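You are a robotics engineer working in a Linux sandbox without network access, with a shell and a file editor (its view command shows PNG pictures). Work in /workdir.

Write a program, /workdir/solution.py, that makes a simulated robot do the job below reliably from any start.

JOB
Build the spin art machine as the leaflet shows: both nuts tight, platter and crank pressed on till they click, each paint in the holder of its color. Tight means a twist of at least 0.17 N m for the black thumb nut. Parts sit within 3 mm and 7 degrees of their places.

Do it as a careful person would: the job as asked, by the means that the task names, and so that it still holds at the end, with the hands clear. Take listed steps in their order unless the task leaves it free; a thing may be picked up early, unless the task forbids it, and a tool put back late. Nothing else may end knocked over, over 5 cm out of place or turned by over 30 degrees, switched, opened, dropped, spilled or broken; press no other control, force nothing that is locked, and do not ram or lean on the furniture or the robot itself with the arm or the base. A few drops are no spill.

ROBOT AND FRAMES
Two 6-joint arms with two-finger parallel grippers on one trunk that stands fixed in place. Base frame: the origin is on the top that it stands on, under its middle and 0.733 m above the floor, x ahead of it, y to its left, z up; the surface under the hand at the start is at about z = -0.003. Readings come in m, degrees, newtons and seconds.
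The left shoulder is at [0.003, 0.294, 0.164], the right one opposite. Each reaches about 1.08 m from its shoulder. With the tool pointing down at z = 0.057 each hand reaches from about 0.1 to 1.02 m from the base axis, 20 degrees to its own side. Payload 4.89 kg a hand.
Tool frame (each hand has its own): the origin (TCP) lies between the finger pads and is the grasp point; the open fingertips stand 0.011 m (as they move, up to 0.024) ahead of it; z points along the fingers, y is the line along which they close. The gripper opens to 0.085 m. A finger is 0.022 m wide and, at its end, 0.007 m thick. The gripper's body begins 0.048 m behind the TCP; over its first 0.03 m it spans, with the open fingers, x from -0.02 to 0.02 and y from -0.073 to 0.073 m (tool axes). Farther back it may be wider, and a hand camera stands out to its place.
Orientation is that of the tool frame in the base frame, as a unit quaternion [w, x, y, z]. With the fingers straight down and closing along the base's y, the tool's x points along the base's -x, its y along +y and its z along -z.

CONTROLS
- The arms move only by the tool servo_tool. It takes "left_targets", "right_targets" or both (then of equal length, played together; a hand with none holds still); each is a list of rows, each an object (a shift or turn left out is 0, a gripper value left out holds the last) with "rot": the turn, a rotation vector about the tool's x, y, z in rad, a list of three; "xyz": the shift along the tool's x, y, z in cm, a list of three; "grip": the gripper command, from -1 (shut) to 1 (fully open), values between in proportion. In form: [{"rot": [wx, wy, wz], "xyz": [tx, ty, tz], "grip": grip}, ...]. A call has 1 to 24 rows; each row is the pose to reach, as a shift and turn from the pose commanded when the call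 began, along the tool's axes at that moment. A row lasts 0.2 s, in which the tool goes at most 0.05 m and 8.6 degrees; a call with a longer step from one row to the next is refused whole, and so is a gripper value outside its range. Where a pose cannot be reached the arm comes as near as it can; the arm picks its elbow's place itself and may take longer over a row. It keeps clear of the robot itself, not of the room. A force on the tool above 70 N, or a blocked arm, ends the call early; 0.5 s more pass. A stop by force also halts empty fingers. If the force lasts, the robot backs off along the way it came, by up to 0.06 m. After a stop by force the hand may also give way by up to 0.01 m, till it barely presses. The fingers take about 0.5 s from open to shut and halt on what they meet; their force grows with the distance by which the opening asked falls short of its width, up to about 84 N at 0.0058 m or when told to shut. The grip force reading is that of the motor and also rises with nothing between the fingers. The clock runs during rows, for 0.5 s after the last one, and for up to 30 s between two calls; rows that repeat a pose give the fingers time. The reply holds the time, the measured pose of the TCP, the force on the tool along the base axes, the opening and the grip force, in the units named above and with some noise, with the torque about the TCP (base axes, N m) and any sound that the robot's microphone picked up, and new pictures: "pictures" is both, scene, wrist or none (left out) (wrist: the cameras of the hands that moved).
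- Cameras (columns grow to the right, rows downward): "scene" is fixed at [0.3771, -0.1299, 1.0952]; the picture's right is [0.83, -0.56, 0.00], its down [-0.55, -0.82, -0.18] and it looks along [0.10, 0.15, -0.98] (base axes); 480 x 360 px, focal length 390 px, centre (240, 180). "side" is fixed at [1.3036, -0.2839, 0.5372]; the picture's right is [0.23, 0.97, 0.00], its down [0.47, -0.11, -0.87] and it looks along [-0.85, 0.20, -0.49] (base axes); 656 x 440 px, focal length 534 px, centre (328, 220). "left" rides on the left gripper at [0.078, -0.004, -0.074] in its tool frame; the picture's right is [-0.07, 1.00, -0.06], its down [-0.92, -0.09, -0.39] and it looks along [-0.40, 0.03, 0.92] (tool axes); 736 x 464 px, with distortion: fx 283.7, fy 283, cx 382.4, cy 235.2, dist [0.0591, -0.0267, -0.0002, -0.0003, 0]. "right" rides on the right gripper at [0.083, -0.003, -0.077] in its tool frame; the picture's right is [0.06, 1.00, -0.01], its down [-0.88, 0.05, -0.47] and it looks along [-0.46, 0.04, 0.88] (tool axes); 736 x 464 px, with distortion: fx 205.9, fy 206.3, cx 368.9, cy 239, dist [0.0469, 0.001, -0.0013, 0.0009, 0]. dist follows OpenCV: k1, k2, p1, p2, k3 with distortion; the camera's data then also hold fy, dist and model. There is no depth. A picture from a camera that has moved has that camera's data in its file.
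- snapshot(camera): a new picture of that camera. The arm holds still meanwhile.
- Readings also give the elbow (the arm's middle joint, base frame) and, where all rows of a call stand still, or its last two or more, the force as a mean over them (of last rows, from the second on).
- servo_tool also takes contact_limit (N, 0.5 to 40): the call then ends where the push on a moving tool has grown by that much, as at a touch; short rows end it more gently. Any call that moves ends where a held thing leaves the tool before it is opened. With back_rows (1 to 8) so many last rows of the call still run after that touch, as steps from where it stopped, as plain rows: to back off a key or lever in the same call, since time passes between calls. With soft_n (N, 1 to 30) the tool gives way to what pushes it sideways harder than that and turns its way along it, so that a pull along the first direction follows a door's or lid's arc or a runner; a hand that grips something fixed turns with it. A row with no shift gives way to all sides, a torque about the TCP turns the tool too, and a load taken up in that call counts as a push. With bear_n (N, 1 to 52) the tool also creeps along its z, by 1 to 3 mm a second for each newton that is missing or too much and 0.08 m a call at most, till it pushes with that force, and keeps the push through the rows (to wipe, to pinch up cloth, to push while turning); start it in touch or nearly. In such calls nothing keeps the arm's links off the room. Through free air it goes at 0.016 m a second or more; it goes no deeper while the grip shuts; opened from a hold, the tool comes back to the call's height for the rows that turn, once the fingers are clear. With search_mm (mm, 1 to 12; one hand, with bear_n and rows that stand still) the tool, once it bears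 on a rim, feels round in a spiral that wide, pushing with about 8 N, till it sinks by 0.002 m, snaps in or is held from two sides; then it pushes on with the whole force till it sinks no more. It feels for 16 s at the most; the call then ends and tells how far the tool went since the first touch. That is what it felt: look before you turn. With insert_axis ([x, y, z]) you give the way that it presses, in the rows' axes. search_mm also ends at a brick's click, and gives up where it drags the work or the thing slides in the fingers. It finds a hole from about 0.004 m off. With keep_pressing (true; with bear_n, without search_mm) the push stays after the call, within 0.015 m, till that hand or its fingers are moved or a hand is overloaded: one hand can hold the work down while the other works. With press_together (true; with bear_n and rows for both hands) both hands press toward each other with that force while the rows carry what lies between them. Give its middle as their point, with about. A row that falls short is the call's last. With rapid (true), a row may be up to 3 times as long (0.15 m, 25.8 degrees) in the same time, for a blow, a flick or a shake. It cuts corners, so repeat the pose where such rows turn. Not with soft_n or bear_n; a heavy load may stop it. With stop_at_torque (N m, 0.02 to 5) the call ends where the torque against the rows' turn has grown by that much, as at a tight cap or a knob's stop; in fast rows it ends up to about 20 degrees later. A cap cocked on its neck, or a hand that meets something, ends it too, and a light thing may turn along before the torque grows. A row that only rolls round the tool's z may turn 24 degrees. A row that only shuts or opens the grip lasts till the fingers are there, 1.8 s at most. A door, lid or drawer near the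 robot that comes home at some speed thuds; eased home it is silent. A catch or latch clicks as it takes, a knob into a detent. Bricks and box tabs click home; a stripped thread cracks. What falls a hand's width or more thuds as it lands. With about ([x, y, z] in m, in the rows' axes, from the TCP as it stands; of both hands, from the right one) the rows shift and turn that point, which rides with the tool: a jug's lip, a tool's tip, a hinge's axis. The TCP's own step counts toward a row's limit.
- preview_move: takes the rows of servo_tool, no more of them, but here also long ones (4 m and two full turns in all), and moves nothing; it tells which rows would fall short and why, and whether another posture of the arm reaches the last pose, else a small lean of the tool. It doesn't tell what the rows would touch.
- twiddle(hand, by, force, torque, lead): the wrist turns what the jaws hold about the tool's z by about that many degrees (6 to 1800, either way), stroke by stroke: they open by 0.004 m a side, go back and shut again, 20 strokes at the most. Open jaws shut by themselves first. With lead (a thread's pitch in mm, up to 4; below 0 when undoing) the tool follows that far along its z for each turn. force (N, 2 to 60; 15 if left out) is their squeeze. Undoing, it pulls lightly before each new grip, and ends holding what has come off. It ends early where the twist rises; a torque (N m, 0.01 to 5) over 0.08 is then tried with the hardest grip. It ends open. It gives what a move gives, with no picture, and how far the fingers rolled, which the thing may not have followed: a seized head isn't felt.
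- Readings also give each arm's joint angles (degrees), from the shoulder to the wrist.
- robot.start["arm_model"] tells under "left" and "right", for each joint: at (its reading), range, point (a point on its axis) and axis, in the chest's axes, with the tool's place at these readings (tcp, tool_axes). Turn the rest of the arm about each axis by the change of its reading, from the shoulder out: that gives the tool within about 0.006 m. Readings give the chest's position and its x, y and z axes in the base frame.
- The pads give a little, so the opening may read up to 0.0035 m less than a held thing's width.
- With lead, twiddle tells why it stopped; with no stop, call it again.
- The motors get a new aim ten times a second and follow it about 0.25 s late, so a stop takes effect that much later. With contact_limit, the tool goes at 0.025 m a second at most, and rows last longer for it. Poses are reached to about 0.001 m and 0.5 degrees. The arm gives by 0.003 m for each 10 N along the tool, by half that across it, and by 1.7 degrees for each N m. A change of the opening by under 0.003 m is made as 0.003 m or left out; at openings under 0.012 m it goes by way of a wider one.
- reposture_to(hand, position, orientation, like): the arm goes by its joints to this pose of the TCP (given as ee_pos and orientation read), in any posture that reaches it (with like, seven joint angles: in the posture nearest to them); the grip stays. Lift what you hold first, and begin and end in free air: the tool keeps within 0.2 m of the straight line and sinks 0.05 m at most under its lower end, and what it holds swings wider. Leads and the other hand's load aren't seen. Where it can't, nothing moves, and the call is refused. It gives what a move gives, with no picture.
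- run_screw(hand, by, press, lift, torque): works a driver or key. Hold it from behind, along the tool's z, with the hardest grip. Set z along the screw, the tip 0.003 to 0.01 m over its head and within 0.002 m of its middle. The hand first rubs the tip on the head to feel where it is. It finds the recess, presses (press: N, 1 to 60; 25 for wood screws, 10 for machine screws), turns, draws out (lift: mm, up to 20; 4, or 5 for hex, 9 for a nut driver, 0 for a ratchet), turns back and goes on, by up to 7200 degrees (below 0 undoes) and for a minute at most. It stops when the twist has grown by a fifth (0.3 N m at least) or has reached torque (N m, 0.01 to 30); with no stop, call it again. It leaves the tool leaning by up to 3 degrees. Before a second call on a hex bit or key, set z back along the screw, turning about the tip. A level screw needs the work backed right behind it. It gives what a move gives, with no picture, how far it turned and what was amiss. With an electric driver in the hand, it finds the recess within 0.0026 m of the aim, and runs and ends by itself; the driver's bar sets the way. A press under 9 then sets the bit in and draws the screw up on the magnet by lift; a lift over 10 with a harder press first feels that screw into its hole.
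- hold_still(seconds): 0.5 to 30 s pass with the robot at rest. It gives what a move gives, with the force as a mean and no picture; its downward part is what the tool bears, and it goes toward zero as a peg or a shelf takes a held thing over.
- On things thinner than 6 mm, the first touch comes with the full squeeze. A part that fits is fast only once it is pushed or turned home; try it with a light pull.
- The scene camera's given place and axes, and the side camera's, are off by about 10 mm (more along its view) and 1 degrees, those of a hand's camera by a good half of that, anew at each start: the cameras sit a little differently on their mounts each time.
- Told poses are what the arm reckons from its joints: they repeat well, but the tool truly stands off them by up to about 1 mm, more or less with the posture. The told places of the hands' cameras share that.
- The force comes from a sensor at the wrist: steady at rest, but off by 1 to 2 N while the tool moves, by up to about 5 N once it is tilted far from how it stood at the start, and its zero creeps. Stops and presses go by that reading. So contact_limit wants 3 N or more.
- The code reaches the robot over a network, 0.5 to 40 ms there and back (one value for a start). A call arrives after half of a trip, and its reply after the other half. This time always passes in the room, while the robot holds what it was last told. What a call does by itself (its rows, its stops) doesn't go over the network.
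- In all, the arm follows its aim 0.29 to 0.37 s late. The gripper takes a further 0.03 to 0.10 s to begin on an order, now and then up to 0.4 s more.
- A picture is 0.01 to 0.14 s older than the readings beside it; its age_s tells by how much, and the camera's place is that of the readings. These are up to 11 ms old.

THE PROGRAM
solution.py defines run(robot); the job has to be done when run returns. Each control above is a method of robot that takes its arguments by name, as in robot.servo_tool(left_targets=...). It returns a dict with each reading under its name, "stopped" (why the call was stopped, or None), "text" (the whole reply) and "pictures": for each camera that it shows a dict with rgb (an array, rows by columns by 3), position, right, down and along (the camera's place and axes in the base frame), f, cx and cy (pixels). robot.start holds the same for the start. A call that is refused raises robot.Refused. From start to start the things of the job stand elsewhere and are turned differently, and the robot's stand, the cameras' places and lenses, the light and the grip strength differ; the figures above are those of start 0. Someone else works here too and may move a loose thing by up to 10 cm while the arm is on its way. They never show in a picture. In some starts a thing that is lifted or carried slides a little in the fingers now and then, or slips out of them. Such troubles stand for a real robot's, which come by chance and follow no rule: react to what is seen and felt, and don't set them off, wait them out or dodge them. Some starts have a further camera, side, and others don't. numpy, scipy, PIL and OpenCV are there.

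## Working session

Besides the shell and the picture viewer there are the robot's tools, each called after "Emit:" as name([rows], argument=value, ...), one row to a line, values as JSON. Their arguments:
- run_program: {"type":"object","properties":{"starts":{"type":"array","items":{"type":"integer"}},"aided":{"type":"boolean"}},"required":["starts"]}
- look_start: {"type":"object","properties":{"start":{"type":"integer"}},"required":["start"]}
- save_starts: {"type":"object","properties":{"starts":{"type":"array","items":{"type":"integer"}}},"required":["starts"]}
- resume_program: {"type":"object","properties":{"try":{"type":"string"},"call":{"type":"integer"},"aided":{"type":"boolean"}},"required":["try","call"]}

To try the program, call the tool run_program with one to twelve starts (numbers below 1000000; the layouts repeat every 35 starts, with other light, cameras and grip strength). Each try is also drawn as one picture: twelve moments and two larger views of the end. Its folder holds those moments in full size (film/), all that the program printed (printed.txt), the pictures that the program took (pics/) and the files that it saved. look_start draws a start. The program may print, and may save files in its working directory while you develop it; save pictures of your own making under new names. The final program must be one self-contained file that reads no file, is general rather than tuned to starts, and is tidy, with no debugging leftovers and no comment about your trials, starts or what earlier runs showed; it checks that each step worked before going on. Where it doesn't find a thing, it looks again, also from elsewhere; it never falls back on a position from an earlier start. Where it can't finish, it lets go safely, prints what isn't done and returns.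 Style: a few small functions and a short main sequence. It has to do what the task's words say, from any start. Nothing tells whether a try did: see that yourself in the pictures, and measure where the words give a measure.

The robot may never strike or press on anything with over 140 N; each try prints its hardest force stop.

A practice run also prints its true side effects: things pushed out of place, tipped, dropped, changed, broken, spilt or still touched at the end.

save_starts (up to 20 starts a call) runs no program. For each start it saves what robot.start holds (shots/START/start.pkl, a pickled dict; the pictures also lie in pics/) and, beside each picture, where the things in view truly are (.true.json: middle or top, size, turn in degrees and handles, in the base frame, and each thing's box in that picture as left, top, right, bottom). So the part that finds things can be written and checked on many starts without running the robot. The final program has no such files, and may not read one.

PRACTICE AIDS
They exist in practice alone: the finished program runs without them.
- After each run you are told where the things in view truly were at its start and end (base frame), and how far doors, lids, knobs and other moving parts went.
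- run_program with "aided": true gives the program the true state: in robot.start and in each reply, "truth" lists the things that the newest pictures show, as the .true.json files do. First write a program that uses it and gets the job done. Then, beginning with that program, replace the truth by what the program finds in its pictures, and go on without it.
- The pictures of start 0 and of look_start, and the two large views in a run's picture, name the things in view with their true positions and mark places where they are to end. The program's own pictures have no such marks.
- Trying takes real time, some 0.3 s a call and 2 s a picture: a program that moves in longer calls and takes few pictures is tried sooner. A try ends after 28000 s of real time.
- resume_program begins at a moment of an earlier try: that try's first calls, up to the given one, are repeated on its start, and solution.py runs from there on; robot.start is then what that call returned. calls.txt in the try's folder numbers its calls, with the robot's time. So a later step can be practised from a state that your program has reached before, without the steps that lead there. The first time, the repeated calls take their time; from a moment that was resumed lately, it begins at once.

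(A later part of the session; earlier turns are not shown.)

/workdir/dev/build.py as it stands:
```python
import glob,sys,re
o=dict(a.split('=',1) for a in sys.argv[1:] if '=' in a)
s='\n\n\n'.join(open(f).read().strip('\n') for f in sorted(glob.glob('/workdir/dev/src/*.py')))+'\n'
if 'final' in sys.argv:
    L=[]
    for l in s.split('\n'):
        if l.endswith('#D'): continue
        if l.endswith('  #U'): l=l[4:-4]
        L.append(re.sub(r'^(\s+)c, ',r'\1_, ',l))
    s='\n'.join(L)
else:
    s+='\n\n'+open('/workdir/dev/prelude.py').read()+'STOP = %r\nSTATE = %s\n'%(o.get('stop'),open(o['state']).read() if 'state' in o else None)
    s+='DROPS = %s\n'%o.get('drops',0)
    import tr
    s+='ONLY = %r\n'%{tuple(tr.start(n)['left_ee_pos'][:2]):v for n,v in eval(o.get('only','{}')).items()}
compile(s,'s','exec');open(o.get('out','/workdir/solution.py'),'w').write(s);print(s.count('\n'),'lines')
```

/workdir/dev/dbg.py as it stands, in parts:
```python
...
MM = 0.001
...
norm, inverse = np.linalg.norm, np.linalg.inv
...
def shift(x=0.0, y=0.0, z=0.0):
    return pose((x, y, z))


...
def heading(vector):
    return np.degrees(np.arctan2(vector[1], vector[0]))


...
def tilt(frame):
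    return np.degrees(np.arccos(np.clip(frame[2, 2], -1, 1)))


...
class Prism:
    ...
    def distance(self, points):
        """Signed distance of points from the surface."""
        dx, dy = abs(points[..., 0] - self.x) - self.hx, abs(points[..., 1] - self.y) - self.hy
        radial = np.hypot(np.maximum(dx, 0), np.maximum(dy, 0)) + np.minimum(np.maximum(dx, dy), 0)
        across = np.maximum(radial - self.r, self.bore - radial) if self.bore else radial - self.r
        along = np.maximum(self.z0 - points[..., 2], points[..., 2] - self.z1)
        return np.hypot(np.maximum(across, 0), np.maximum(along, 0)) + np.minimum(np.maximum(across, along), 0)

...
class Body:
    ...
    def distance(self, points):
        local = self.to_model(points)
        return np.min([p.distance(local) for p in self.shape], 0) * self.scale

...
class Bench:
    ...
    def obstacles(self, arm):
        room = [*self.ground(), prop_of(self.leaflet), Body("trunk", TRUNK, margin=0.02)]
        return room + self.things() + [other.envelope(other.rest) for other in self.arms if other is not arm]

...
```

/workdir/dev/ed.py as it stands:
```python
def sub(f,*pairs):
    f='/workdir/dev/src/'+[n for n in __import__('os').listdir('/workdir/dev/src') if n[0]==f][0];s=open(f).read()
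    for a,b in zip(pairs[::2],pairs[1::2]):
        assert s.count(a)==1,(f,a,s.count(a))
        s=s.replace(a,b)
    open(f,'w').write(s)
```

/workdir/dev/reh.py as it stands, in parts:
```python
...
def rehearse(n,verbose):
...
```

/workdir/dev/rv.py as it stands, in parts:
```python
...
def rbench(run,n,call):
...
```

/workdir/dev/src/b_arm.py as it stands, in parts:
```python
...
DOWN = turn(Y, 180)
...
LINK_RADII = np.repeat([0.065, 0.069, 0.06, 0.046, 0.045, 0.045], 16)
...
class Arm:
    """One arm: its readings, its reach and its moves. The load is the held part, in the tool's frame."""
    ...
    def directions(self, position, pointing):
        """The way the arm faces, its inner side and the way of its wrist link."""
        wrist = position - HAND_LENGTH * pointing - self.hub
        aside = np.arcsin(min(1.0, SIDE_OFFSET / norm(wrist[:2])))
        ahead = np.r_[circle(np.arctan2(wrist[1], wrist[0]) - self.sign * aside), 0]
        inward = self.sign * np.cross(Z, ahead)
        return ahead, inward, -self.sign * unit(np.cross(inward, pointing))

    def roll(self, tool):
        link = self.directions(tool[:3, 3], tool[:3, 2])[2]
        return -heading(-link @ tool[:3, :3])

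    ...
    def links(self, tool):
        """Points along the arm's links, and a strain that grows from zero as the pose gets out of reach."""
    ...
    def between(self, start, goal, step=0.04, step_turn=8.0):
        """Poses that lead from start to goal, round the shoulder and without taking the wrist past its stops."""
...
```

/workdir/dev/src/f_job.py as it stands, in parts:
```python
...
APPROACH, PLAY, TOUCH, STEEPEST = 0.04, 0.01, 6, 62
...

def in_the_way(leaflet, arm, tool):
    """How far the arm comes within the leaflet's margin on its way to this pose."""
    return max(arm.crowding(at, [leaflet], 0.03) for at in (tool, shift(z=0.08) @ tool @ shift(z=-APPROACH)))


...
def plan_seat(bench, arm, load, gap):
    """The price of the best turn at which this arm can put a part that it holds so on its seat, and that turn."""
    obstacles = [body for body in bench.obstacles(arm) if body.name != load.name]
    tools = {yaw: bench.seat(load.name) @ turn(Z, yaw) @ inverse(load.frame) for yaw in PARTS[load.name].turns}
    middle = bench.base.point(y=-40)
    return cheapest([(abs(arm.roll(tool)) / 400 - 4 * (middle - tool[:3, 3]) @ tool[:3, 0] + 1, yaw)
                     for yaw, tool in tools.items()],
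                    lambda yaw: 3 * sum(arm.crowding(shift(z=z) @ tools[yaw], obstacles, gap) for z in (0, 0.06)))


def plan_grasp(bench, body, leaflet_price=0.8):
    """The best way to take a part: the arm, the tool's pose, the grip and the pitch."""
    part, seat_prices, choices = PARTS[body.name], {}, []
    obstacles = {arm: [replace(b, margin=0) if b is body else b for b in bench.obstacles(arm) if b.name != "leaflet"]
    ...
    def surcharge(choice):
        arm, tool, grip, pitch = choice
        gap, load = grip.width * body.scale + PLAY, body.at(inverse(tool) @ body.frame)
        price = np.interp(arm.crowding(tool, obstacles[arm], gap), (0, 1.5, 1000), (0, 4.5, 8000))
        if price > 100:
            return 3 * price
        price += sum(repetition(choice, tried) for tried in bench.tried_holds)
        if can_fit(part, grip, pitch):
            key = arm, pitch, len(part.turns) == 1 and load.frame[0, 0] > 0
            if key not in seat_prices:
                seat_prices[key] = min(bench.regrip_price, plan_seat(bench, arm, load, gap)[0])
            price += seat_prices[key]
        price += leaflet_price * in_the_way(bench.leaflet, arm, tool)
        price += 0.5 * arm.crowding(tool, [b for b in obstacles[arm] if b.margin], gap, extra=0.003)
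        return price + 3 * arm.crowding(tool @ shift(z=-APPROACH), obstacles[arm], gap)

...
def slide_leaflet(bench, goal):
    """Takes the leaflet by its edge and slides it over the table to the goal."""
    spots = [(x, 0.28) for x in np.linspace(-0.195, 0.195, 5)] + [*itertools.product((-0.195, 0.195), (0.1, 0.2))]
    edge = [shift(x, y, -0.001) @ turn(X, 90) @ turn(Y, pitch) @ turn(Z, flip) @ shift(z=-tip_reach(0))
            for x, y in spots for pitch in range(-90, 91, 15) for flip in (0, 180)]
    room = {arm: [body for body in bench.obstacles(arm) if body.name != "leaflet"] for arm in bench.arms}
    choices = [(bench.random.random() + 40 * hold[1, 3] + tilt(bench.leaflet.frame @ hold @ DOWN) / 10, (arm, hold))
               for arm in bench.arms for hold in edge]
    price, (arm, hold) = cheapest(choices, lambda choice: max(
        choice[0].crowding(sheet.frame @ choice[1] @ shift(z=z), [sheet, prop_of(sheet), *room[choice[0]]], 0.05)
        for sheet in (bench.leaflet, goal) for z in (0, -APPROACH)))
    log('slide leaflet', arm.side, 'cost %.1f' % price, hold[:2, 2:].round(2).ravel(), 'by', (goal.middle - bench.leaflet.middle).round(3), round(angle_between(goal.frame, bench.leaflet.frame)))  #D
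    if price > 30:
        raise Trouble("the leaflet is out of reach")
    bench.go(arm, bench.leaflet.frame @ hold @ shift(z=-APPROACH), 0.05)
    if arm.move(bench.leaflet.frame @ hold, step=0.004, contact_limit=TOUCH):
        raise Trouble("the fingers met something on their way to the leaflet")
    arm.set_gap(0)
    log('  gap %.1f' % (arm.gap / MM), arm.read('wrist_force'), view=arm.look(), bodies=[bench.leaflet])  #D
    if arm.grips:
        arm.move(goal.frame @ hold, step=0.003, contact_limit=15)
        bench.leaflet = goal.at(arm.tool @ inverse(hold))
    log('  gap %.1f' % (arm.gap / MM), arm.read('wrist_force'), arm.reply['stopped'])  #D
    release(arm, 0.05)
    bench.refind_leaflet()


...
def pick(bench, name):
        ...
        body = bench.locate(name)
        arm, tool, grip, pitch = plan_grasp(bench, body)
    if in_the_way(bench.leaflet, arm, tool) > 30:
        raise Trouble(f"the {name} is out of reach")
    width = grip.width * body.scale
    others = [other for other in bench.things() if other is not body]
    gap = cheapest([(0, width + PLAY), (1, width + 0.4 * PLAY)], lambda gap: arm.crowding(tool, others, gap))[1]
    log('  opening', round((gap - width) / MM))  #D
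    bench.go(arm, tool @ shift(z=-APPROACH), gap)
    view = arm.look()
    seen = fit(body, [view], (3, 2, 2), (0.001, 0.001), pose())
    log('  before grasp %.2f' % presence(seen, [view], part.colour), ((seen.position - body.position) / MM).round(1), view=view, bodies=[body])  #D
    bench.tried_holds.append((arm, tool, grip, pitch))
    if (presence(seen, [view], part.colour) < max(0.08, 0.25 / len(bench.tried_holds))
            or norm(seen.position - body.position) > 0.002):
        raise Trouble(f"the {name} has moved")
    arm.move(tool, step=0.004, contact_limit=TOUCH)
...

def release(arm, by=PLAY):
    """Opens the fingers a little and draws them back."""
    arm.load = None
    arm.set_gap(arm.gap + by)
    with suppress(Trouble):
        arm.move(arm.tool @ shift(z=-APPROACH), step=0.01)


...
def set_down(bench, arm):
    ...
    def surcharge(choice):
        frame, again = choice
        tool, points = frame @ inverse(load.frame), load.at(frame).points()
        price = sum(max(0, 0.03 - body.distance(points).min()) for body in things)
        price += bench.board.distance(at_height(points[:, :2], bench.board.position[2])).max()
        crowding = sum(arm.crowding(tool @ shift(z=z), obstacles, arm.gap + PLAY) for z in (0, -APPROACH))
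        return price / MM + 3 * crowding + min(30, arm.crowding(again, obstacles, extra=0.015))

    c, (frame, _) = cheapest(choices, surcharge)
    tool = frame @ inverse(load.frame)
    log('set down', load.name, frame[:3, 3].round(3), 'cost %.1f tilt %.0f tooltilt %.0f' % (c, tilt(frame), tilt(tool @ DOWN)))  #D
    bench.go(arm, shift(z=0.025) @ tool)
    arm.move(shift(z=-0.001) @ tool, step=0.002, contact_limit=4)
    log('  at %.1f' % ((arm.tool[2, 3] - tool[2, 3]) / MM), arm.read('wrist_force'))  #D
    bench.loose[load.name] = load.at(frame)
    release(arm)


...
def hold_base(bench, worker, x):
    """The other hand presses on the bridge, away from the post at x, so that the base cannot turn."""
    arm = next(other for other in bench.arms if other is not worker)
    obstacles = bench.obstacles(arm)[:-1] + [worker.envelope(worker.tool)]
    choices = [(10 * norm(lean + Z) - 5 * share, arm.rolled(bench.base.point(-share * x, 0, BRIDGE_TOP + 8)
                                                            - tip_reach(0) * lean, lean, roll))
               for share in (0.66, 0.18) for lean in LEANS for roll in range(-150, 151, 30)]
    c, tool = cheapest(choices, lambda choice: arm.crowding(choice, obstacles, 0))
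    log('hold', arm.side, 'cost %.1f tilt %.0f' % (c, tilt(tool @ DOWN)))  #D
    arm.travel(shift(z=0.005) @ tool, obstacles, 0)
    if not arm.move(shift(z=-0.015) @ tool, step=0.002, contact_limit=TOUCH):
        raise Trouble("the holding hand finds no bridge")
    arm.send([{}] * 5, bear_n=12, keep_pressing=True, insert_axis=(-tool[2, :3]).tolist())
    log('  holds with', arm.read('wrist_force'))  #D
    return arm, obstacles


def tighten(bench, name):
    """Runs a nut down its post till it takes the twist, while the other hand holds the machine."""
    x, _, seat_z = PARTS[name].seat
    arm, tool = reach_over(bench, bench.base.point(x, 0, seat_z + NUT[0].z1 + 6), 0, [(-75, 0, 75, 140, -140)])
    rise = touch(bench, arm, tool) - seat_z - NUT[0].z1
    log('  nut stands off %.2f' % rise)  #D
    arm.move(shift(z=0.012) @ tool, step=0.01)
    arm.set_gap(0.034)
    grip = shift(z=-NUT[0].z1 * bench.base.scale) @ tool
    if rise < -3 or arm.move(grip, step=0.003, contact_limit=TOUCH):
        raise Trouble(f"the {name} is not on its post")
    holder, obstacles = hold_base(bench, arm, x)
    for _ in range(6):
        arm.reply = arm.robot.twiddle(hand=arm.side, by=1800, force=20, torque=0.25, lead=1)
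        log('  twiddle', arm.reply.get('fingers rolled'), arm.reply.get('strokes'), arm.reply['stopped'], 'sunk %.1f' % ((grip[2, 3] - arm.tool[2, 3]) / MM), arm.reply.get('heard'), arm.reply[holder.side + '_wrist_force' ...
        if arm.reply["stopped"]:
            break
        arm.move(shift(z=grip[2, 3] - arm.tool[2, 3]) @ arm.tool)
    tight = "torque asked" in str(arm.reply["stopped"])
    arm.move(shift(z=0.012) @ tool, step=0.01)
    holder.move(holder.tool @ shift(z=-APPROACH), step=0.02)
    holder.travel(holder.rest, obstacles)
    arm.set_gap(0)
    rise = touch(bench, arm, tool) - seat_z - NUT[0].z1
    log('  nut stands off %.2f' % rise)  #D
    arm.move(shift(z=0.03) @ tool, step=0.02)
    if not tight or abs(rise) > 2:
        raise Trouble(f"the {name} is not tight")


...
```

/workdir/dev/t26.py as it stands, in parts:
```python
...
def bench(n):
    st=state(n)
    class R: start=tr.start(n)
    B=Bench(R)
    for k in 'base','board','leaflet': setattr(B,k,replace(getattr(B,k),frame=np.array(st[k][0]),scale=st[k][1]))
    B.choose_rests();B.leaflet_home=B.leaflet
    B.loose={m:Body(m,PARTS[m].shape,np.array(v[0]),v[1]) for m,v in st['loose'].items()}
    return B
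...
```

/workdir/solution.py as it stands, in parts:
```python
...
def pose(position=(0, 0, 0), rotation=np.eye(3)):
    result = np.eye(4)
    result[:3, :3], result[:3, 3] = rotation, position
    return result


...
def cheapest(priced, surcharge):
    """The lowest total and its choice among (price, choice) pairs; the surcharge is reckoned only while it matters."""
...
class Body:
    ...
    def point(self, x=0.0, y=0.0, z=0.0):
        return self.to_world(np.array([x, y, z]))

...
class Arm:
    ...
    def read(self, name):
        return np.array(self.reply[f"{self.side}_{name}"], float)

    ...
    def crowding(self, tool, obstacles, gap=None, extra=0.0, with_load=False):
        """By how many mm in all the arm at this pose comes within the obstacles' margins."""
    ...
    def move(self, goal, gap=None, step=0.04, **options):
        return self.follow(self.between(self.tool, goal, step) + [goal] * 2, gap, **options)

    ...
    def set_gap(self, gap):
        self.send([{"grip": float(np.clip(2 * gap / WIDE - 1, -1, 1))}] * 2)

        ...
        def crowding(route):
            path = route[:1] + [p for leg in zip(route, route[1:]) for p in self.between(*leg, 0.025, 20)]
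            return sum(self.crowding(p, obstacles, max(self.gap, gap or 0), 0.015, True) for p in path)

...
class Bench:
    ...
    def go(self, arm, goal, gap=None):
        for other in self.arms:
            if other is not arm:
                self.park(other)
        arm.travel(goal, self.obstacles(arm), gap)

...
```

View /workdir/runs/023_start230/film.png

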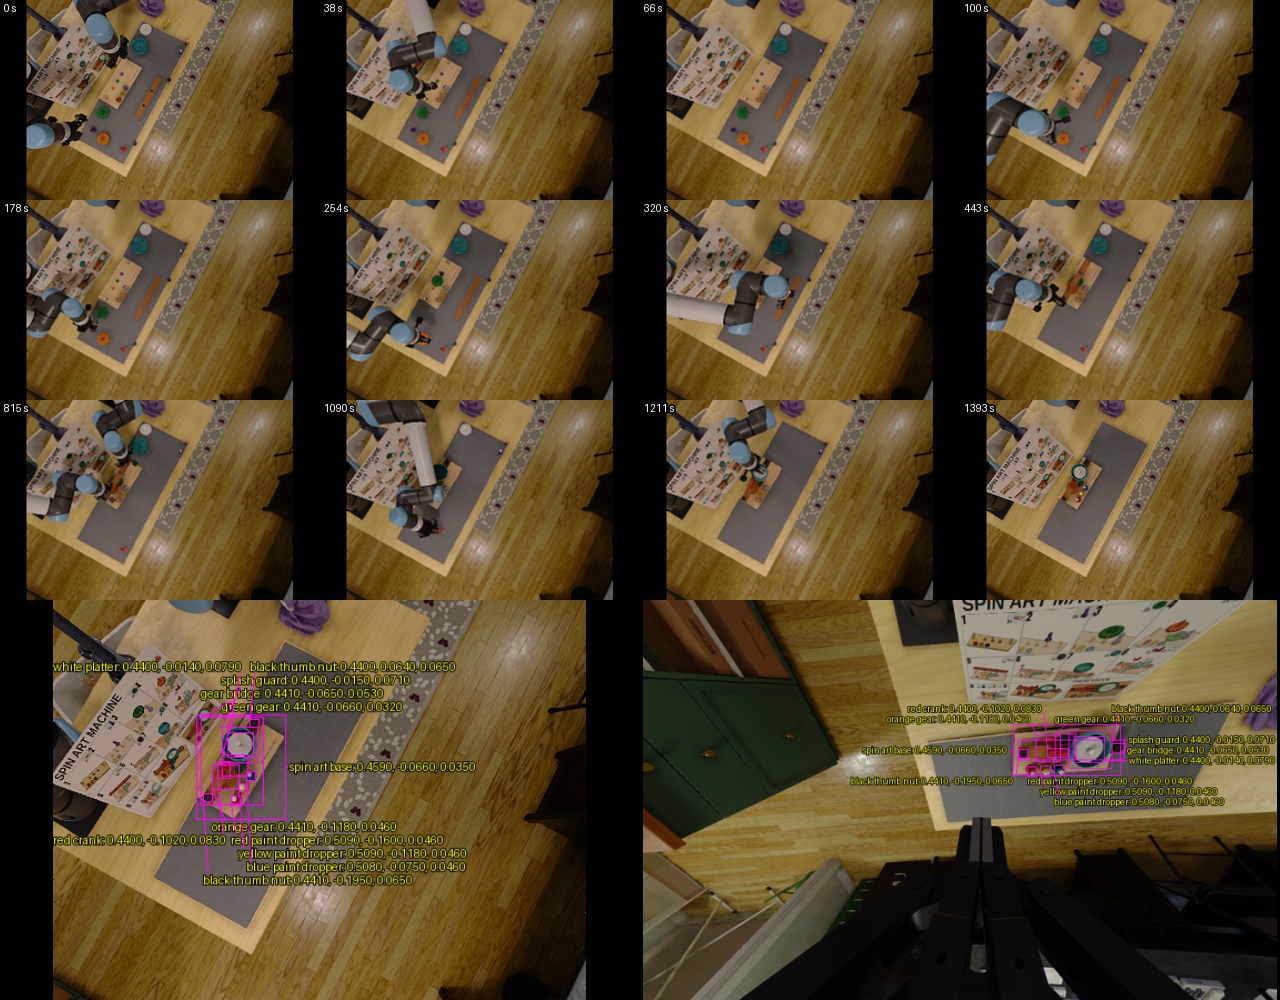

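```bash
cd /workdir; grep -H "TEXT" runs/01[6-9]_start*/log.txt runs/02*_start*/log.txt | cut -c1-220 | head -40; cat dev/prelude.py | head -60
```

```text
runs/019_start131/log.txt: 762 1693     TEXT left hand out of reach, approached as far as the arm can: row 1 (row 1: the arm can't take that pose from this posture; short by 0.0 m and 3.0 degrees)
runs/020_start157/log.txt: 222  437     TEXT hardest press of base, trunk or arm so far: 37 N
runs/023_start230/log.txt: 231  422     TEXT hardest press of base, trunk or arm so far: 65 N
runs/023_start230/log.txt: 232  423     TEXT hardest press of base, trunk or arm so far: 70 N
runs/023_start230/log.txt: 234  425     TEXT left hand out of reach, approached as far as the arm can: row 2 (row 2: joint 3 at its end (1 is at the shoulder); short by 0.004 m and 0.0 degrees)
runs/023_start230/log.txt: 234  425     TEXT hardest press of base, trunk or arm so far: 75 N
import pickle, time, base64, traceback
DEV = dict(robot=None, n=0, t=0, calls=0, truth={})
def log(*a, view=None, bodies=(), save=None):
    tag = ''
    if view is not None:
        DEV['n'] += 1; tag = ' [o%03d]' % DEV['n']; k = 1.5
        im = cv2.resize(np.clip(view.image * 1.4, 0, 255).astype('u1'), None, fx=k, fy=k, interpolation=cv2.INTER_CUBIC)
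        for b in bodies:
            for u in (visible_edges(view, b)[1] + .5) * k - .5: cv2.circle(im, (int(u[0] * 4), int(u[1] * 4)), 4, (255, 0, 255) if 'purple' not in b.name else (0, 255, 0), -1, shift=2)
        cv2.imwrite('o%03d.jpg' % DEV['n'], im[..., ::-1])
    if save:
        b, todo = save; pk = lambda o: (o.frame.tolist(), float(o.scale))
        st = dict(todo=todo, base=pk(b.base), board=pk(b.board), leaflet=pk(b.leaflet), leaflet_home=pk(b.leaflet_home), seats=b.seats, loose={k: pk(v) for k, v in b.loose.items()}, fitted={k: pk(v) for k, v in b.fitted.items()}, arms=[(x.mount.tolist(), x.grey.tolist(), x.rest.tolist()) for x in b.arms])
        open('state%d.txt' % DEV['calls'], 'w').write(repr(st))
        if todo[0] == STOP: raise SystemExit
    with open('log.txt', 'a') as f: f.write('%4d %4.0f %s%s\n' % (DEV['calls'], DEV['t'], ' '.join(map(str, a)), tag))
def maybe_drop(f, k, kw):
    if not DROPS or k != 'servo_tool' or len(kw) > 1: return
    key = list(kw)[0]; a = [a for a in DEV['bench'].arms if a.side in key][0]; rows = kw[key]
    if not a.load or 'xyz' not in rows[0]: return
    rng = DEV.setdefault('rng', np.random.default_rng(int(abs(a.hub[0] * 1e5) + abs(a.mount[0]) * 1e8))); B = DEV.setdefault('budget', {}); n = a.load.name
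    if isinstance(DROPS, dict):
        if not DROPS.get(n) or 'insert' not in [f.name for f in traceback.extract_stack()]: return
        d = B.setdefault('d', rng.uniform(0.001, 0.07 if n == 'bridge' else 0.015)); seat = DEV['bench'].seat(n)[:2, 3]
        near = [i for i, r in enumerate(rows) if norm((a.tool @ nudge(np.r_[np.array(r['xyz']) / 100, r['rot']]) @ a.load.frame)[:2, 3] - seat) < d]
        if not near: return
        B[n] = near[0]; DROPS[n] -= 1; del B['d']
    if n not in B: B[n] = int(rng.uniform(10, 42)) if rng.random() < DROPS else 10 ** 6
    if B[n] >= len(rows): B[n] -= len(rows); return
    i, B[n] = B[n], 10 ** 6; at = a.tool @ nudge(np.r_[np.array(rows[i]['xyz']) / 100, rows[i]['rot']]) @ a.load.frame
    log('DROP', n, at[:3, 3].round(3), 'height %.0f' % ((at[2, 3] - DEV['bench'].board.position[2]) / MM), 'in base', DEV['bench'].base.to_model(at[:3, 3]).round())
    q = dict(f(**{key: rows[:i] + [dict(r, grip=2 * (a.gap + 0.008) / WIDE - 1) for r in rows[i:i + 2]]})); q['stopped'] = 'left the tool'
    return q
class Spy:
    def __init__(s, r): s.r = r
    def __getattr__(s, k):
        f = getattr(s.r, k)
        if k in ('start', 'Refused'): return f
        def g(**kw):
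            q = maybe_drop(f, k, kw) or f(**kw); DEV['calls'] += 1; DEV['t'] = q.get('time_s') or DEV['t']
            if k == 'snapshot':
                a = [a for a in DEV['bench'].arms if a.side == kw['camera']][0]
                open('shots.txt', 'a').write(repr((DEV['calls'], a.tool.tolist(), a.gap, a.load and (a.load.name, a.load.frame.tolist()), DEV['bench'].base.frame.tolist())) + '\n')
            for l in q['text'].split('\n'):
                if 'out of reach' in l or 'hardest press' in l and l != DEV.get('press'): log('    TEXT', l)
                if 'hardest press' in l: DEV['press'] = l
            if DEV['calls'] > (750 if isinstance(DROPS, dict) else 1400): raise SystemExit
            if q.get('heard'): log('    heard', q['heard'])
            for t in q.get('truth') or []:
                if not any(w in t['name'] for w in 'gear nut guard crank platter dropper base leaflet board'.split()): continue
                key = (t['name'], tuple(t['centre']), t.get('tilt'), t.get('yaw'))
                if key not in DEV['truth']:
                    DEV['truth'][key] = 1; log('        T', *key)
            return q
        return g
def hook(robot, b, todo):
    global persist
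    DEV['bench'] = b
    for a in b.arms: a.robot = Spy(robot)
    for (x, y), names in ONLY.items():
```

```bash
cd /workdir/dev; cat > t44.py <<'E'
from rv import *
b=rbench(23,230,227);a=b.arms[0];T=np.array(b.shots[227][0]);print(T.round(3),a.hub)
for name,P_ in ('hover',T),('down',shift(z=-.012)@T),('back2',shift(z=-.012)@T@shift(z=-.02)),('back',shift(z=-.012)@T@shift(z=-.04)):
    L,s=a.links(P_);print(name,'strain %.3f'%s,'ahead',heading(a.directions(P_[:3,3],P_[:3,2])[0]).round(),'elbow',L[31].round(3),L[47].round(3),'roll',round(a.roll(P_)))
    for o in b.obstacles(a):
        d=o.distance(L)-LINK_RADII
        if d.min()<.06: print('   ',o.name,round(d.min()/MM),d.argmin()//16,L[d.argmin()].round(3))
E
python t44.py
```

```text
[[-0.002  1.    -0.002  0.441]
 [ 0.821  0.003  0.571 -0.208]
 [ 0.571 -0.001 -0.821  0.106]
 [ 0.     0.     0.     1.   ]] [0.0601 0.4199 0.1639]
hover strain 0.000 ahead -55.0 elbow [0.164 0.043 0.378] [0.273 0.121 0.378] roll 30
    trunk 49 1 [0.121 0.103 0.335]
    leaflet 30 1 [0.121 0.103 0.335]
down strain 0.000 ahead -55.0 elbow [0.164 0.043 0.377] [0.274 0.12  0.377] roll 30
    trunk 49 1 [0.121 0.102 0.334]
    leaflet 29 1 [0.121 0.102 0.334]
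back2 strain 0.000 ahead -55.0 elbow [0.167 0.035 0.361] [0.276 0.111 0.361] roll 30
    trunk 47 1 [0.123 0.096 0.321]
    leaflet 17 1 [0.123 0.096 0.321]
back strain 0.000 ahead -55.0 elbow [0.171 0.023 0.334] [0.281 0.1   0.334] roll 29
    trunk 44 1 [0.126 0.087 0.3  ]
    leaflet -5 1 [0.141 0.066 0.312]
```

```bash
cd /workdir/dev; grep -v -E "seek|  up [0-9]" ../runs/020_start157/log.txt | grep -B8 -A3 TEXT | cut -c1-180; grep -n "release(" src/*.py; python - <<'E'
from ed import sub
sub('f', '''def in_the_way(leaflet, arm, tool):
    """How far the arm comes within the leaflet's margin on its way to this pose."""
    return max(arm.crowding(at, [leaflet], 0.03) for at in (tool, shift(z=0.08) @ tool @ shift(z=-APPROACH)))
''', '''def drawn_back(tool):
    return tool @ shift(z=-APPROACH)


def in_the_way(leaflet, arm, tool):
    """How far the arm comes within the leaflet's margin on its way to this pose."""
    return max(arm.crowding(at, [leaflet], 0.03) for at in (tool, drawn_back(tool), shift(z=0.08) @ drawn_back(tool)))
''', '''    middle = bench.base.point(y=-40)
    return cheapest([(abs(arm.roll(tool)) / 400 - 4 * (middle - tool[:3, 3]) @ tool[:3, 0] + 1, yaw)
                     for yaw, tool in tools.items()],
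                    lambda yaw: 3 * sum(arm.crowding(shift(z=z) @ tools[yaw], obstacles, gap) for z in (0, 0.06)))
''', '''    middle = bench.base.point(y=-40)

    def surcharge(yaw):
        stages = tools[yaw], shift(z=0.06) @ tools[yaw], drawn_back(tools[yaw])
        return 3 * sum(arm.crowding(at, obstacles, gap) for at in stages)

    return cheapest([(abs(arm.roll(tool)) / 400 - 4 * (middle - tool[:3, 3]) @ tool[:3, 0] + 1, yaw)
                     for yaw, tool in tools.items()], surcharge)
''', '''3 * arm.crowding(tool @ shift(z=-APPROACH), obstacles[arm], gap)''', '''3 * arm.crowding(drawn_back(tool), obstacles[arm], gap)''',
'''bench.go(arm, bench.leaflet.frame @ hold @ shift(z=-APPROACH), 0.05)''', '''bench.go(arm, drawn_back(bench.leaflet.frame @ hold), 0.05)''',
'''bench.go(arm, tool @ shift(z=-APPROACH), gap)''', '''bench.go(arm, drawn_back(tool), gap)''',
'''sum(arm.crowding(tool @ shift(z=z), obstacles, arm.gap + PLAY) for z in (0, -APPROACH))''', '''sum(arm.crowding(at, obstacles, arm.gap + PLAY) for at in (tool, drawn_back(tool)))''',
'''holder.move(holder.tool @ shift(z=-APPROACH), step=0.02)''', '''holder.move(drawn_back(holder.tool), step=0.02)''',
'''lambda choice: arm.crowding(choice, obstacles, 0))''', '''lambda hold: max(arm.crowding(at, obstacles, 0) for at in (hold, drawn_back(hold))))''',
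'''def release(arm, by=PLAY):
    """Opens the fingers a little and draws them back."""
    arm.load = None
    arm.set_gap(arm.gap + by)
    with suppress(Trouble):
        arm.move(arm.tool @ shift(z=-APPROACH), step=0.01)
''', '''def release(bench, arm, by=PLAY):
    """Opens the fingers a little and draws them back, or up where that would take the arm against the leaflet."""
    arm.load = None
    arm.set_gap(arm.gap + by)
    ways = (0, drawn_back(arm.tool)), (bench.leaflet.margin / MM, shift(z=APPROACH) @ arm.tool)
    with suppress(Trouble):
        arm.move(cheapest(ways, lambda tool: arm.crowding(tool, [bench.leaflet]))[1], step=0.01)
''', '''    release(arm, 0.05)''', '''    release(bench, arm, 0.05)''')
import re
f='src/f_job.py';s=open(f).read();open(f,'w').write(s.replace('release(arm)','release(bench, arm)'))
E
grep -n "release(" src/*.py; python build.py final out=/workdir/dev/fin.py; awk 'length>120' fin.py; cp final_022.py ../solution.py; time bash rh "[20,19,0,5,30,1,3,9,11,14]" | grep -v along
```

```text
 216  416   gap 9.6 of 9.7 55.6 [ 3.4  3.  -0.4]
 217  418         T purple gear (0.518, 0.086, 0.054) 0 98.0
 217  418         T gear bridge (0.576, 0.039, 0.086) 45 -20.0
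 217  418 set down bridge [0.697 0.011 0.045] cost 26.3 tilt 28 tooltilt 62
 218  426         T gear bridge (0.576, 0.038, 0.095) 45 -20.0
 219  431         T gear bridge (0.698, 0.011, 0.1) 28 103.0
 220  432         T gear bridge (0.699, 0.012, 0.1) 28 103.0
 221  434         T gear bridge (0.699, 0.011, 0.074) 28 103.0
 222  437     TEXT hardest press of base, trunk or arm so far: 37 N
 222  437         T spin art base (0.542, 0.034, 0.042) 0 95.0
 222  437         T purple gear (0.518, 0.086, 0.053) 0 98.0
 222  437         T green gear (0.523, 0.032, 0.039) 0 40.0
src/f_job.py:92:    release(arm, 0.05)
src/f_job.py:207:def release(arm, by=PLAY):
src/f_job.py:259:    release(arm)
src/f_job.py:323:            release(arm)
src/f_job.py:427:            release(arm)
src/f_job.py:100:    release(bench, arm, 0.05)
src/f_job.py:215:def release(bench, arm, by=PLAY):
src/f_job.py:268:    release(bench, arm)
src/f_job.py:332:            release(bench, arm)
src/f_job.py:436:            release(bench, arm)
1685 lines
## 20 The spin art machine is built. 1156 s robot, 82 cpu
   crank grasp crank at [ 0.7085 -0.3782 0.0103] tilt 92 left cost 40.0 pitch 90 tooltilt 61 gripz 6.6 crowd 0.0 leaf 0
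   crank set down crank [ 0.643 -0.268 0.011] cost 35.9 tilt 90 tooltilt 60
## 0 The spin art machine is built. 1228 s robot, 103 cpu
   crank grasp crank at [ 0.8002 -0.3026 0.0175] tilt 86 left cost 38.7 pitch 90 tooltilt 27 gripz 16.6 crowd 0.0 leaf 0
   crank set down crank [ 0.65 -0.292 0.018] cost 34.0 tilt 90 tooltilt 24
   yellowp route cost 100 z 0.16 1
## 30 The spin art machine is built. 1145 s robot, 81 cpu
   firstnu r travel<hold_base<tighten {arm: (3, 0)}
   firstnu r travel<tighten {arm: (3, 0)}
   crank grasp crank at [ 0.839 -0.354 0.0134] tilt 90 left cost 48.7 pitch 90 tooltilt 43 gripz 16.6 crowd 1.4 leaf 0
   crank set down crank [ 0.764 -0.306 0.018] cost 34.5 tilt 90 tooltilt 45
## 3 The spin art machine is built. 1139 s robot, 62 cpu
   purpleg set down purple gear [ 0.59 -0.449 0.019] cost 40.4 tilt 90 tooltilt 0
## 11 The spin art machine is built. 1149 s robot, 67 cpu
   purpleg grasp purple gear at [ 0.6519 -0.4214 0.0092] tilt 0 right cost 37.1 pitch -35 tooltilt 35 gripz 28 crowd 0.0 leaf 35
   purpleg make room cost 6.3
   purpleg slide leaflet left cost 15.2 [ 0. 0.2 -1. 0.3] by [0.02 0.06 0. ] 0
   crank r travel<pick {leaflet: (5, 1)}
   crank r pick {leaflet: (2, 1)}
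   crank r set_gap<pick {leaflet: (3, 1)}
   crank r lift<pick {leaflet: (3, 1)}
   crank r travel<set_down {leaflet: (4, 1)}
   bluepai slide leaflet left cost 14.9 [ 0. 0.2 -1. 0.3] by [-0.02 -0.06 0. ] 0
## 19 The spin art machine is built. 1116 s robot, 86 cpu
   firstnu r travel<hold_base<tighten {arm: (-16, 0)}
   firstnu r travel<tighten {arm: (-11, 0)}
   crank grasp crank at [ 0.7522 -0.4018 0.0101] tilt 90 left cost 38.2 pitch 90 tooltilt 50 gripz 6.6 crowd 0.0 leaf 0
   crank set down crank [ 0.673 -0.28 0.013] cost 35.2 tilt 90 tooltilt 54
## 5 The spin art machine is built. 1094 s robot, 89 cpu
   crank set down crank [ 0.668 -0.223 0.014] cost 34.2 tilt 90 tooltilt 20
## 1 The spin art machine is built. 1141 s robot, 70 cpu
   orangeg grasp orange gear at [ 0.7081 -0.4584 0.0018] tilt 0 right cost 63.9 pitch 24 tooltilt 24 gripz 28 crowd 0.0 leaf 67
   orangeg make room cost 10.4
   orangeg slide leaflet left cost 15.1 [ 0. 0.2 -1. 0.3] by [0.03 0.1 0. ] 0
   yellowp route cost 100 z 0.15 1
   bluepai slide leaflet left cost 15.2 [ 0. 0.2 -1. 0.3] by [-0.03 -0.1 -0. ] 0
## 9 The spin art machine is built. 1156 s robot, 69 cpu
   secondn grasp second nut at [0.7268 0.3773 0.0101] tilt 0 left cost 42.4 pitch 45 tooltilt 45 gripz 2.5 crowd 0.0 leaf 34
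   secondn make room cost 7.0
   secondn slide leaflet left cost 15.3 [-0.26 0.1 -0.97 0.3 ] by [ 0. -0.07 0. ] 0
   yellowp route cost 100 z 0.16 1
   bluepai slide leaflet left cost 15.0 [ 0. 0.2 -1. 0.3] by [0. 0.07 0. ] 0
## 14 The spin art machine is built. 1147 s robot, 87 cpu
   firstnu make room cost 4.2
   firstnu slide leaflet left cost 15.0 [ 0. 0.2 -1. 0.3] by [0.03 0.03 0. ] 0
   crank r travel<pick {leaflet: (3, 1)}
   crank r pick {leaflet: (4, 1)}
   crank r set_gap<pick {leaflet: (5, 1)}
   crank r lift<pick {leaflet: (6, 1)}
   bluepai slide leaflet right cost 15.2 [ 0. -0.1 -1. 0.3] by [-0.03 -0.03 -0. ] 0
real	6m40.877s
user	13m4.325s
sys	0m5.756s
```

```bash
cd /workdir/dev; grep -E "grasp purple|set down|TROUBLE" ../runs/023_start213/log.txt ../runs/023_start214/log.txt | cut -c12-170; cat > t45.py <<'E'
import sys
sys.argv=['x']
exec(open('reh.py').read().split("if __name__")[0])
_mv=Arm.move
def move(a,goal,*r,**k):
    names=[f.function for f in insp.stack(0)]
    if 'hold_base' in names:
        import builtins
        B=a.robot.B;o=[x for x in B.arms if x is not a][0];ol=o.links(o.tool)[0];out=[]
        for p in [a.tool]+a.between(a.tool,goal,0.04,10):
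            L=a.links(p)[0];d=norm(L[:,None]-ol,axis=2)-LINK_RADII[:,None]-LINK_RADII;i,j=np.unravel_index(d.argmin(),d.shape);out.append((round(d.min()/MM),int(i//16),int(j//16)))
        builtins.print(a.side,a.tool[:3,3].round(3),'->',goal[:3,3].round(3),'tilt',round(tilt(goal@DOWN)),'other',o.tool[:3,3].round(3),out)
    return _mv(a,goal,*r,**k)
Arm.move=move
STEPS={k:v for k,v in STEPS.items() if k in('bridge','first nut','second nut')}
rehearse(19,True)
E
python t45.py | cut -c1-420
```

```text
_start213/log.txt:  98  168 grasp purple gear at [ 0.3687 -0.3483  0.0092] tilt 101 right cost 31.2 pitch 110 tooltilt 17 gripz 28 crowd 0.0 leaf 11
_start213/log.txt: 104  185 set down purple gear [ 0.557 -0.386  0.019] cost 41.9 tilt 90 tooltilt 20
_start213/log.txt: 117  208 grasp purple gear at [ 0.556  -0.3778  0.0211] tilt 102 right cost 16.8 pitch 62 tooltilt 40 gripz 28 crowd 0.0 leaf 0
_start213/log.txt: 123  228 set down purple gear [ 0.568 -0.409  0.007] cost 18.1 tilt 10 tooltilt 52
_start213/log.txt: 136  261 grasp purple gear at [ 0.5689 -0.4094  0.0034] tilt 0 right cost 6.0 pitch 0 tooltilt 0 gripz 28 crowd 0.0 leaf 0
_start213/log.txt: 380 1038 set down crank [ 0.539 -0.363  0.005] cost 12.8 tilt 10 tooltilt 52
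_start213/log.txt: 506 1272 TROUBLE something slipped out of the left hand
_start213/log.txt: 528 1319 TROUBLE the yellow paint has moved
_start213/log.txt: 581 1421 TROUBLE something slipped out of the left hand
_start214/log.txt:  96  159 grasp purple gear at [0.7147 0.0305 0.0094] tilt 0 left cost 8.7 pitch 0 tooltilt 0 gripz 28 crowd 0.0 leaf 0
_start214/log.txt: 348  970 set down crank [ 0.606 -0.272  0.02 ] cost 34.6 tilt 90 tooltilt 12
_start214/log.txt: 364 1005 set down crank [ 0.582 -0.324  0.013] cost 12.4 tilt 10 tooltilt 52
_start214/log.txt: 490 1240 TROUBLE something slipped out of the left hand
_start214/log.txt: 516 1304 TROUBLE something slipped out of the left hand
right [ 0.268 -0.202  0.554] -> [ 0.333 -0.079  0.444] tilt 14 other [ 0.493 -0.225  0.088] [(337, 1, 5), (326, 5, 1), (300, 5, 1), (273, 5, 1), (246, 5, 1), (218, 5, 1), (190, 5, 1)]
right [ 0.333 -0.079  0.444] -> [ 0.333 -0.079  0.094] tilt 14 other [ 0.493 -0.225  0.088] [(190, 5, 1), (164, 5, 1), (142, 5, 1), (124, 5, 1), (111, 5, 1), (99, 3, 5), (75, 3, 5), (59, 3, 5), (50, 5, 5), (45, 5, 5)]
right [ 0.333 -0.079  0.094] -> [ 0.333 -0.079  0.074] tilt 14 other [ 0.493 -0.225  0.088] [(45, 5, 5), (46, 5, 5)]
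left [0.361 0.413 0.554] -> [ 0.466 -0.198  0.194] tilt 14 other [ 0.307 -0.049  0.088] [(287, 1, 5), (291, 1, 5), (295, 1, 5), (299, 1, 5), (302, 1, 5), (305, 1, 5), (308, 1, 5), (310, 1, 5), (311, 1, 5), (312, 1, 5), (312, 1, 5), (312, 1, 5), (309, 1, 5), (289, 5, 5), (268, 5, 5), (246, 5, 5), (225, 5, 5), (204, 5, 5), (184, 5, 5), (165, 5, 5), (147, 5, 5), (131, 5, 5), (119, 5, 5), (110, 5, 5), (97, 5, 4)]
left [ 0.466 -0.198  0.194] -> [ 0.466 -0.198  0.094] tilt 14 other [ 0.307 -0.049  0.088] [(97, 5, 4), (73, 5, 3), (52, 5, 3), (36, 5, 3)]
left [ 0.466 -0.198  0.094] -> [ 0.466 -0.198  0.074] tilt 14 other [ 0.307 -0.049  0.088] [(36, 5, 3), (30, 5, 3)]
## 19 The spin art machine is built. 628 s robot, 27 cpu
   survey inspect [ 0.467 -0.175 0.02 ] left cost 7 dist 0.17 [-0. -0. -1.]
   survey inspect [ 0.358 -0.072 0.02 ] left cost 6 dist 0.17 [-0. -0. -1.]
   survey inspect [ 0.413 -0.123 0.02 ] left cost 8 dist 0.16 [-0.23 -0.39 -0.89]
   survey inspect [ 0.413 -0.123 0.02 ] left cost 9 dist 0.16 [ 0.21 0.12 -0.97]
   survey inspect [ 0.467 -0.175 0.02 ] right cost 7 dist 0.17 [-0.12 -0.21 -0.97]
   survey inspect [ 0.358 -0.072 0.02 ] right cost 5 dist 0.17 [-0. -0. -1.]
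   survey inspect [ 0.413 -0.123 0.02 ] right cost 7 dist 0.16 [ 0.21 -0.12 -0.97]
   survey inspect [ 0.413 -0.123 0.02 ] right cost 10 dist 0.16 [-0. -0. -1.]
   survey inspect [ 0.668 -0.343 0.022] right cost 23 dist 0.34 [ 0.23 -0.39 -0.89]
   survey inspect [0.233 0.07 0.022] left cost 4 dist 0.30 [-0. -0. -1.]
   bridge inspect [ 0.516 -0.014 0.005] right cost 6 dist 0.20 [-0. -0. -1.]
   bridge grasp bridge at [ 0.5159 -0.0142 0.0046] tilt 0 left cost 9.7 pitch 12 tooltilt 12 gripz 2 crowd 0.0 leaf 0
   bridge inspect [ 0.4 -0.137 0.054] left cost 9 dist 0.20 [-0.24 -0. -0.97]
   firstnu inspect [ 0.77 -0.195 0.005] left cost 12 dist 0.10 [-0. -0.24 -0.97]
   firstnu grasp first nut at [ 0.7696 -0.1946 0.0051] tilt 0 left cost 13.2 pitch 12 tooltilt 12 gripz 2.5 crowd 0.0 leaf 0
   firstnu inspect [ 0.493 -0.225 0.066] left cost 8 dist 0.12 [-0. -0. -1.]
   firstnu reach over left cost 13.2 (-75, 0, 75, 140, -140)
   firstnu hold right cost -0.9 tilt 14
   firstnu r travel<hold_base<tighten {arm: (-16, 0)}
   firstnu r travel<tighten {arm: (-11, 0)}
   secondn inspect [0.421 0.188 0.005] left cost 4 dist 0.10 [-0. -0. -1.]
   secondn grasp second nut at [0.4137 0.1841 0.0042] tilt 90 left cost 12.1 pitch -35 tooltilt 55 gripz 2.5 crowd 0.0 leaf 0
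   secondn inspect [ 0.307 -0.049 0.066] left cost 5 dist 0.12 [-0. -0. -1.]
   secondn reach over right cost 9.9 (-75, 0, 75, 140, -140)
   secondn hold left cost -0.9 tilt 14
```

```bash
cd /workdir/dev; python - <<'E'
from ed import sub
sub('f', '''lambda hold: max(arm.crowding(at, obstacles, 0) for at in (hold, drawn_back(hold))))''',
'''lambda hold: arm.crowding(hold, obstacles, 0) + max(
        arm.crowding(shift(z=z) @ drawn_back(hold), obstacles, 0) for z in (0, 0.08, 0.16, 0.24)) / 3)''')
E
cat > t46.py <<'E'
import sys
L=eval(sys.argv[1]);sys.argv=['x']
exec(open('reh.py').read().split("if __name__")[0])
STEPS={k:v for k,v in STEPS.items() if k in('bridge','first nut','second nut')}
for n in L: rehearse(n,True)
E
export OMP_NUM_THREADS=1 OPENBLAS_NUM_THREADS=1; (python t46.py "[19,0,1,4]" > o0 2>&1 &  python t46.py "[30,5,20,9]" > o1 2>&1; wait); cat o0 o1 | grep -E "##|hold|\{|TROUBLE"
```

```text
## 19 The spin art machine is built. 627 s robot, 40 cpu
   firstnu hold right cost 3.4 tilt 27
   secondn hold left cost 1.6 tilt 27
## 0 The spin art machine is built. 646 s robot, 42 cpu
   firstnu hold left cost -3.3 tilt 0
   secondn hold left cost 1.8 tilt 27
## 1 The spin art machine is built. 612 s robot, 31 cpu
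   firstnu r touch<touch<tighten {leaflet: (6, 1)}
   firstnu r tighten {leaflet: (5, 1)}
   firstnu hold left cost -3.3 tilt 0
   firstnu r touch<touch<tighten {leaflet: (6, 1)}
   secondn hold right cost -3.3 tilt 0
## 4 The spin art machine is built. 634 s robot, 23 cpu
   firstnu hold left cost -3.3 tilt 0
   secondn hold right cost -3.3 tilt 0
## 30 The spin art machine is built. 641 s robot, 33 cpu
   firstnu hold right cost 3.2 tilt 27
   secondn hold left cost 1.4 tilt 27
## 5 The spin art machine is built. 617 s robot, 39 cpu
   firstnu hold left cost -3.3 tilt 0
   secondn hold right cost -3.3 tilt 0
## 20 The spin art machine is built. 626 s robot, 33 cpu
   firstnu hold left cost -3.3 tilt 0
   secondn hold right cost -3.3 tilt 0
## 9 The spin art machine is built. 733 s robot, 60 cpu
   firstnu hold left cost -3.3 tilt 0
   secondn hold right cost -3.3 tilt 0
```

```bash
cd /workdir/dev; grep -h -A3 -E "hold (left|right) cost .* tilt (27|40)" ../runs/0*_start*/log.txt | cut -c1-150 | head -20; grep -n "def hold_base" -A10 src/f_job.py; python build.py final; awk 'length>120' ../solution.py | wc -l; grep -c -E "#D|#U|hook|[^.]log\(" ../solution.py; rm -rf src_bak9; cp -r src src_bak9
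```

```text
 294  718 hold left cost 1.5 tilt 27
 299  733         T red crank (0.802, -0.28, 0.017) 90 133.0
 299  733   holds with [-3.3  0.3 11.7]
 300  796         T spin art base (0.418, -0.104, 0.042) 0 134.0
--
 293  710 hold left cost 1.7 tilt 27
 298  726   holds with [ 0.2  2.8 10.3]
 299  788   twiddle 1130.0 7 None sunk 0.3 None [-1.5, 0.3, 12.3]
 301  852   twiddle 900.0 6 None sunk 0.8 None [-0.7, -0.4, 12.4]
--
 333  818 hold left cost 1.4 tilt 27
 338  833   holds with [-2.3  0.3 11.6]
 339  897   twiddle 1130.0 7 None sunk 0.9 None [-0.2, -1.2, 11.1]
 341  959   twiddle 900.0 6 None sunk 1.4 None [0.0, -1.4, 11.1]
--
 291  738 hold left cost 1.7 tilt 27
 296  754   holds with [-2.7  2.3 12.2]
 297  818   twiddle 1130.0 7 None sunk -0.2 None [-1.4, 0.5, 11.4]
 299  880   twiddle 900.0 6 None sunk 0.1 None [-0.5, 0.0, 11.6]
--
379:def hold_base(bench, worker, x):
380-    """The other hand presses on the bridge, away from the post at x, so that the base cannot turn."""
381-    arm = next(other for other in bench.arms if other is not worker)
382-    obstacles = bench.obstacles(arm)[:-1] + [worker.envelope(worker.tool)]
383-    choices = [(10 * norm(lean + Z) - 5 * share, arm.rolled(bench.base.point(-share * x, 0, BRIDGE_TOP + 8)
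384-                                                            - tip_reach(0) * lean, lean, roll))
385-               for share in (0.66, 0.18) for lean in LEANS for roll in range(-150, 151, 30)]
386-    c, tool = cheapest(choices, lambda hold: arm.crowding(hold, obstacles, 0) + max(
387-        arm.crowding(shift(z=z) @ drawn_back(hold), obstacles, 0) for z in (0, 0.08, 0.16, 0.24)) / 3)
388-    log('hold', arm.side, 'cost %.1f tilt %.0f' % (c, tilt(tool @ DOWN)))  #D
389-    arm.travel(shift(z=0.005) @ tool, obstacles, 0)
1686 lines
0
0
```

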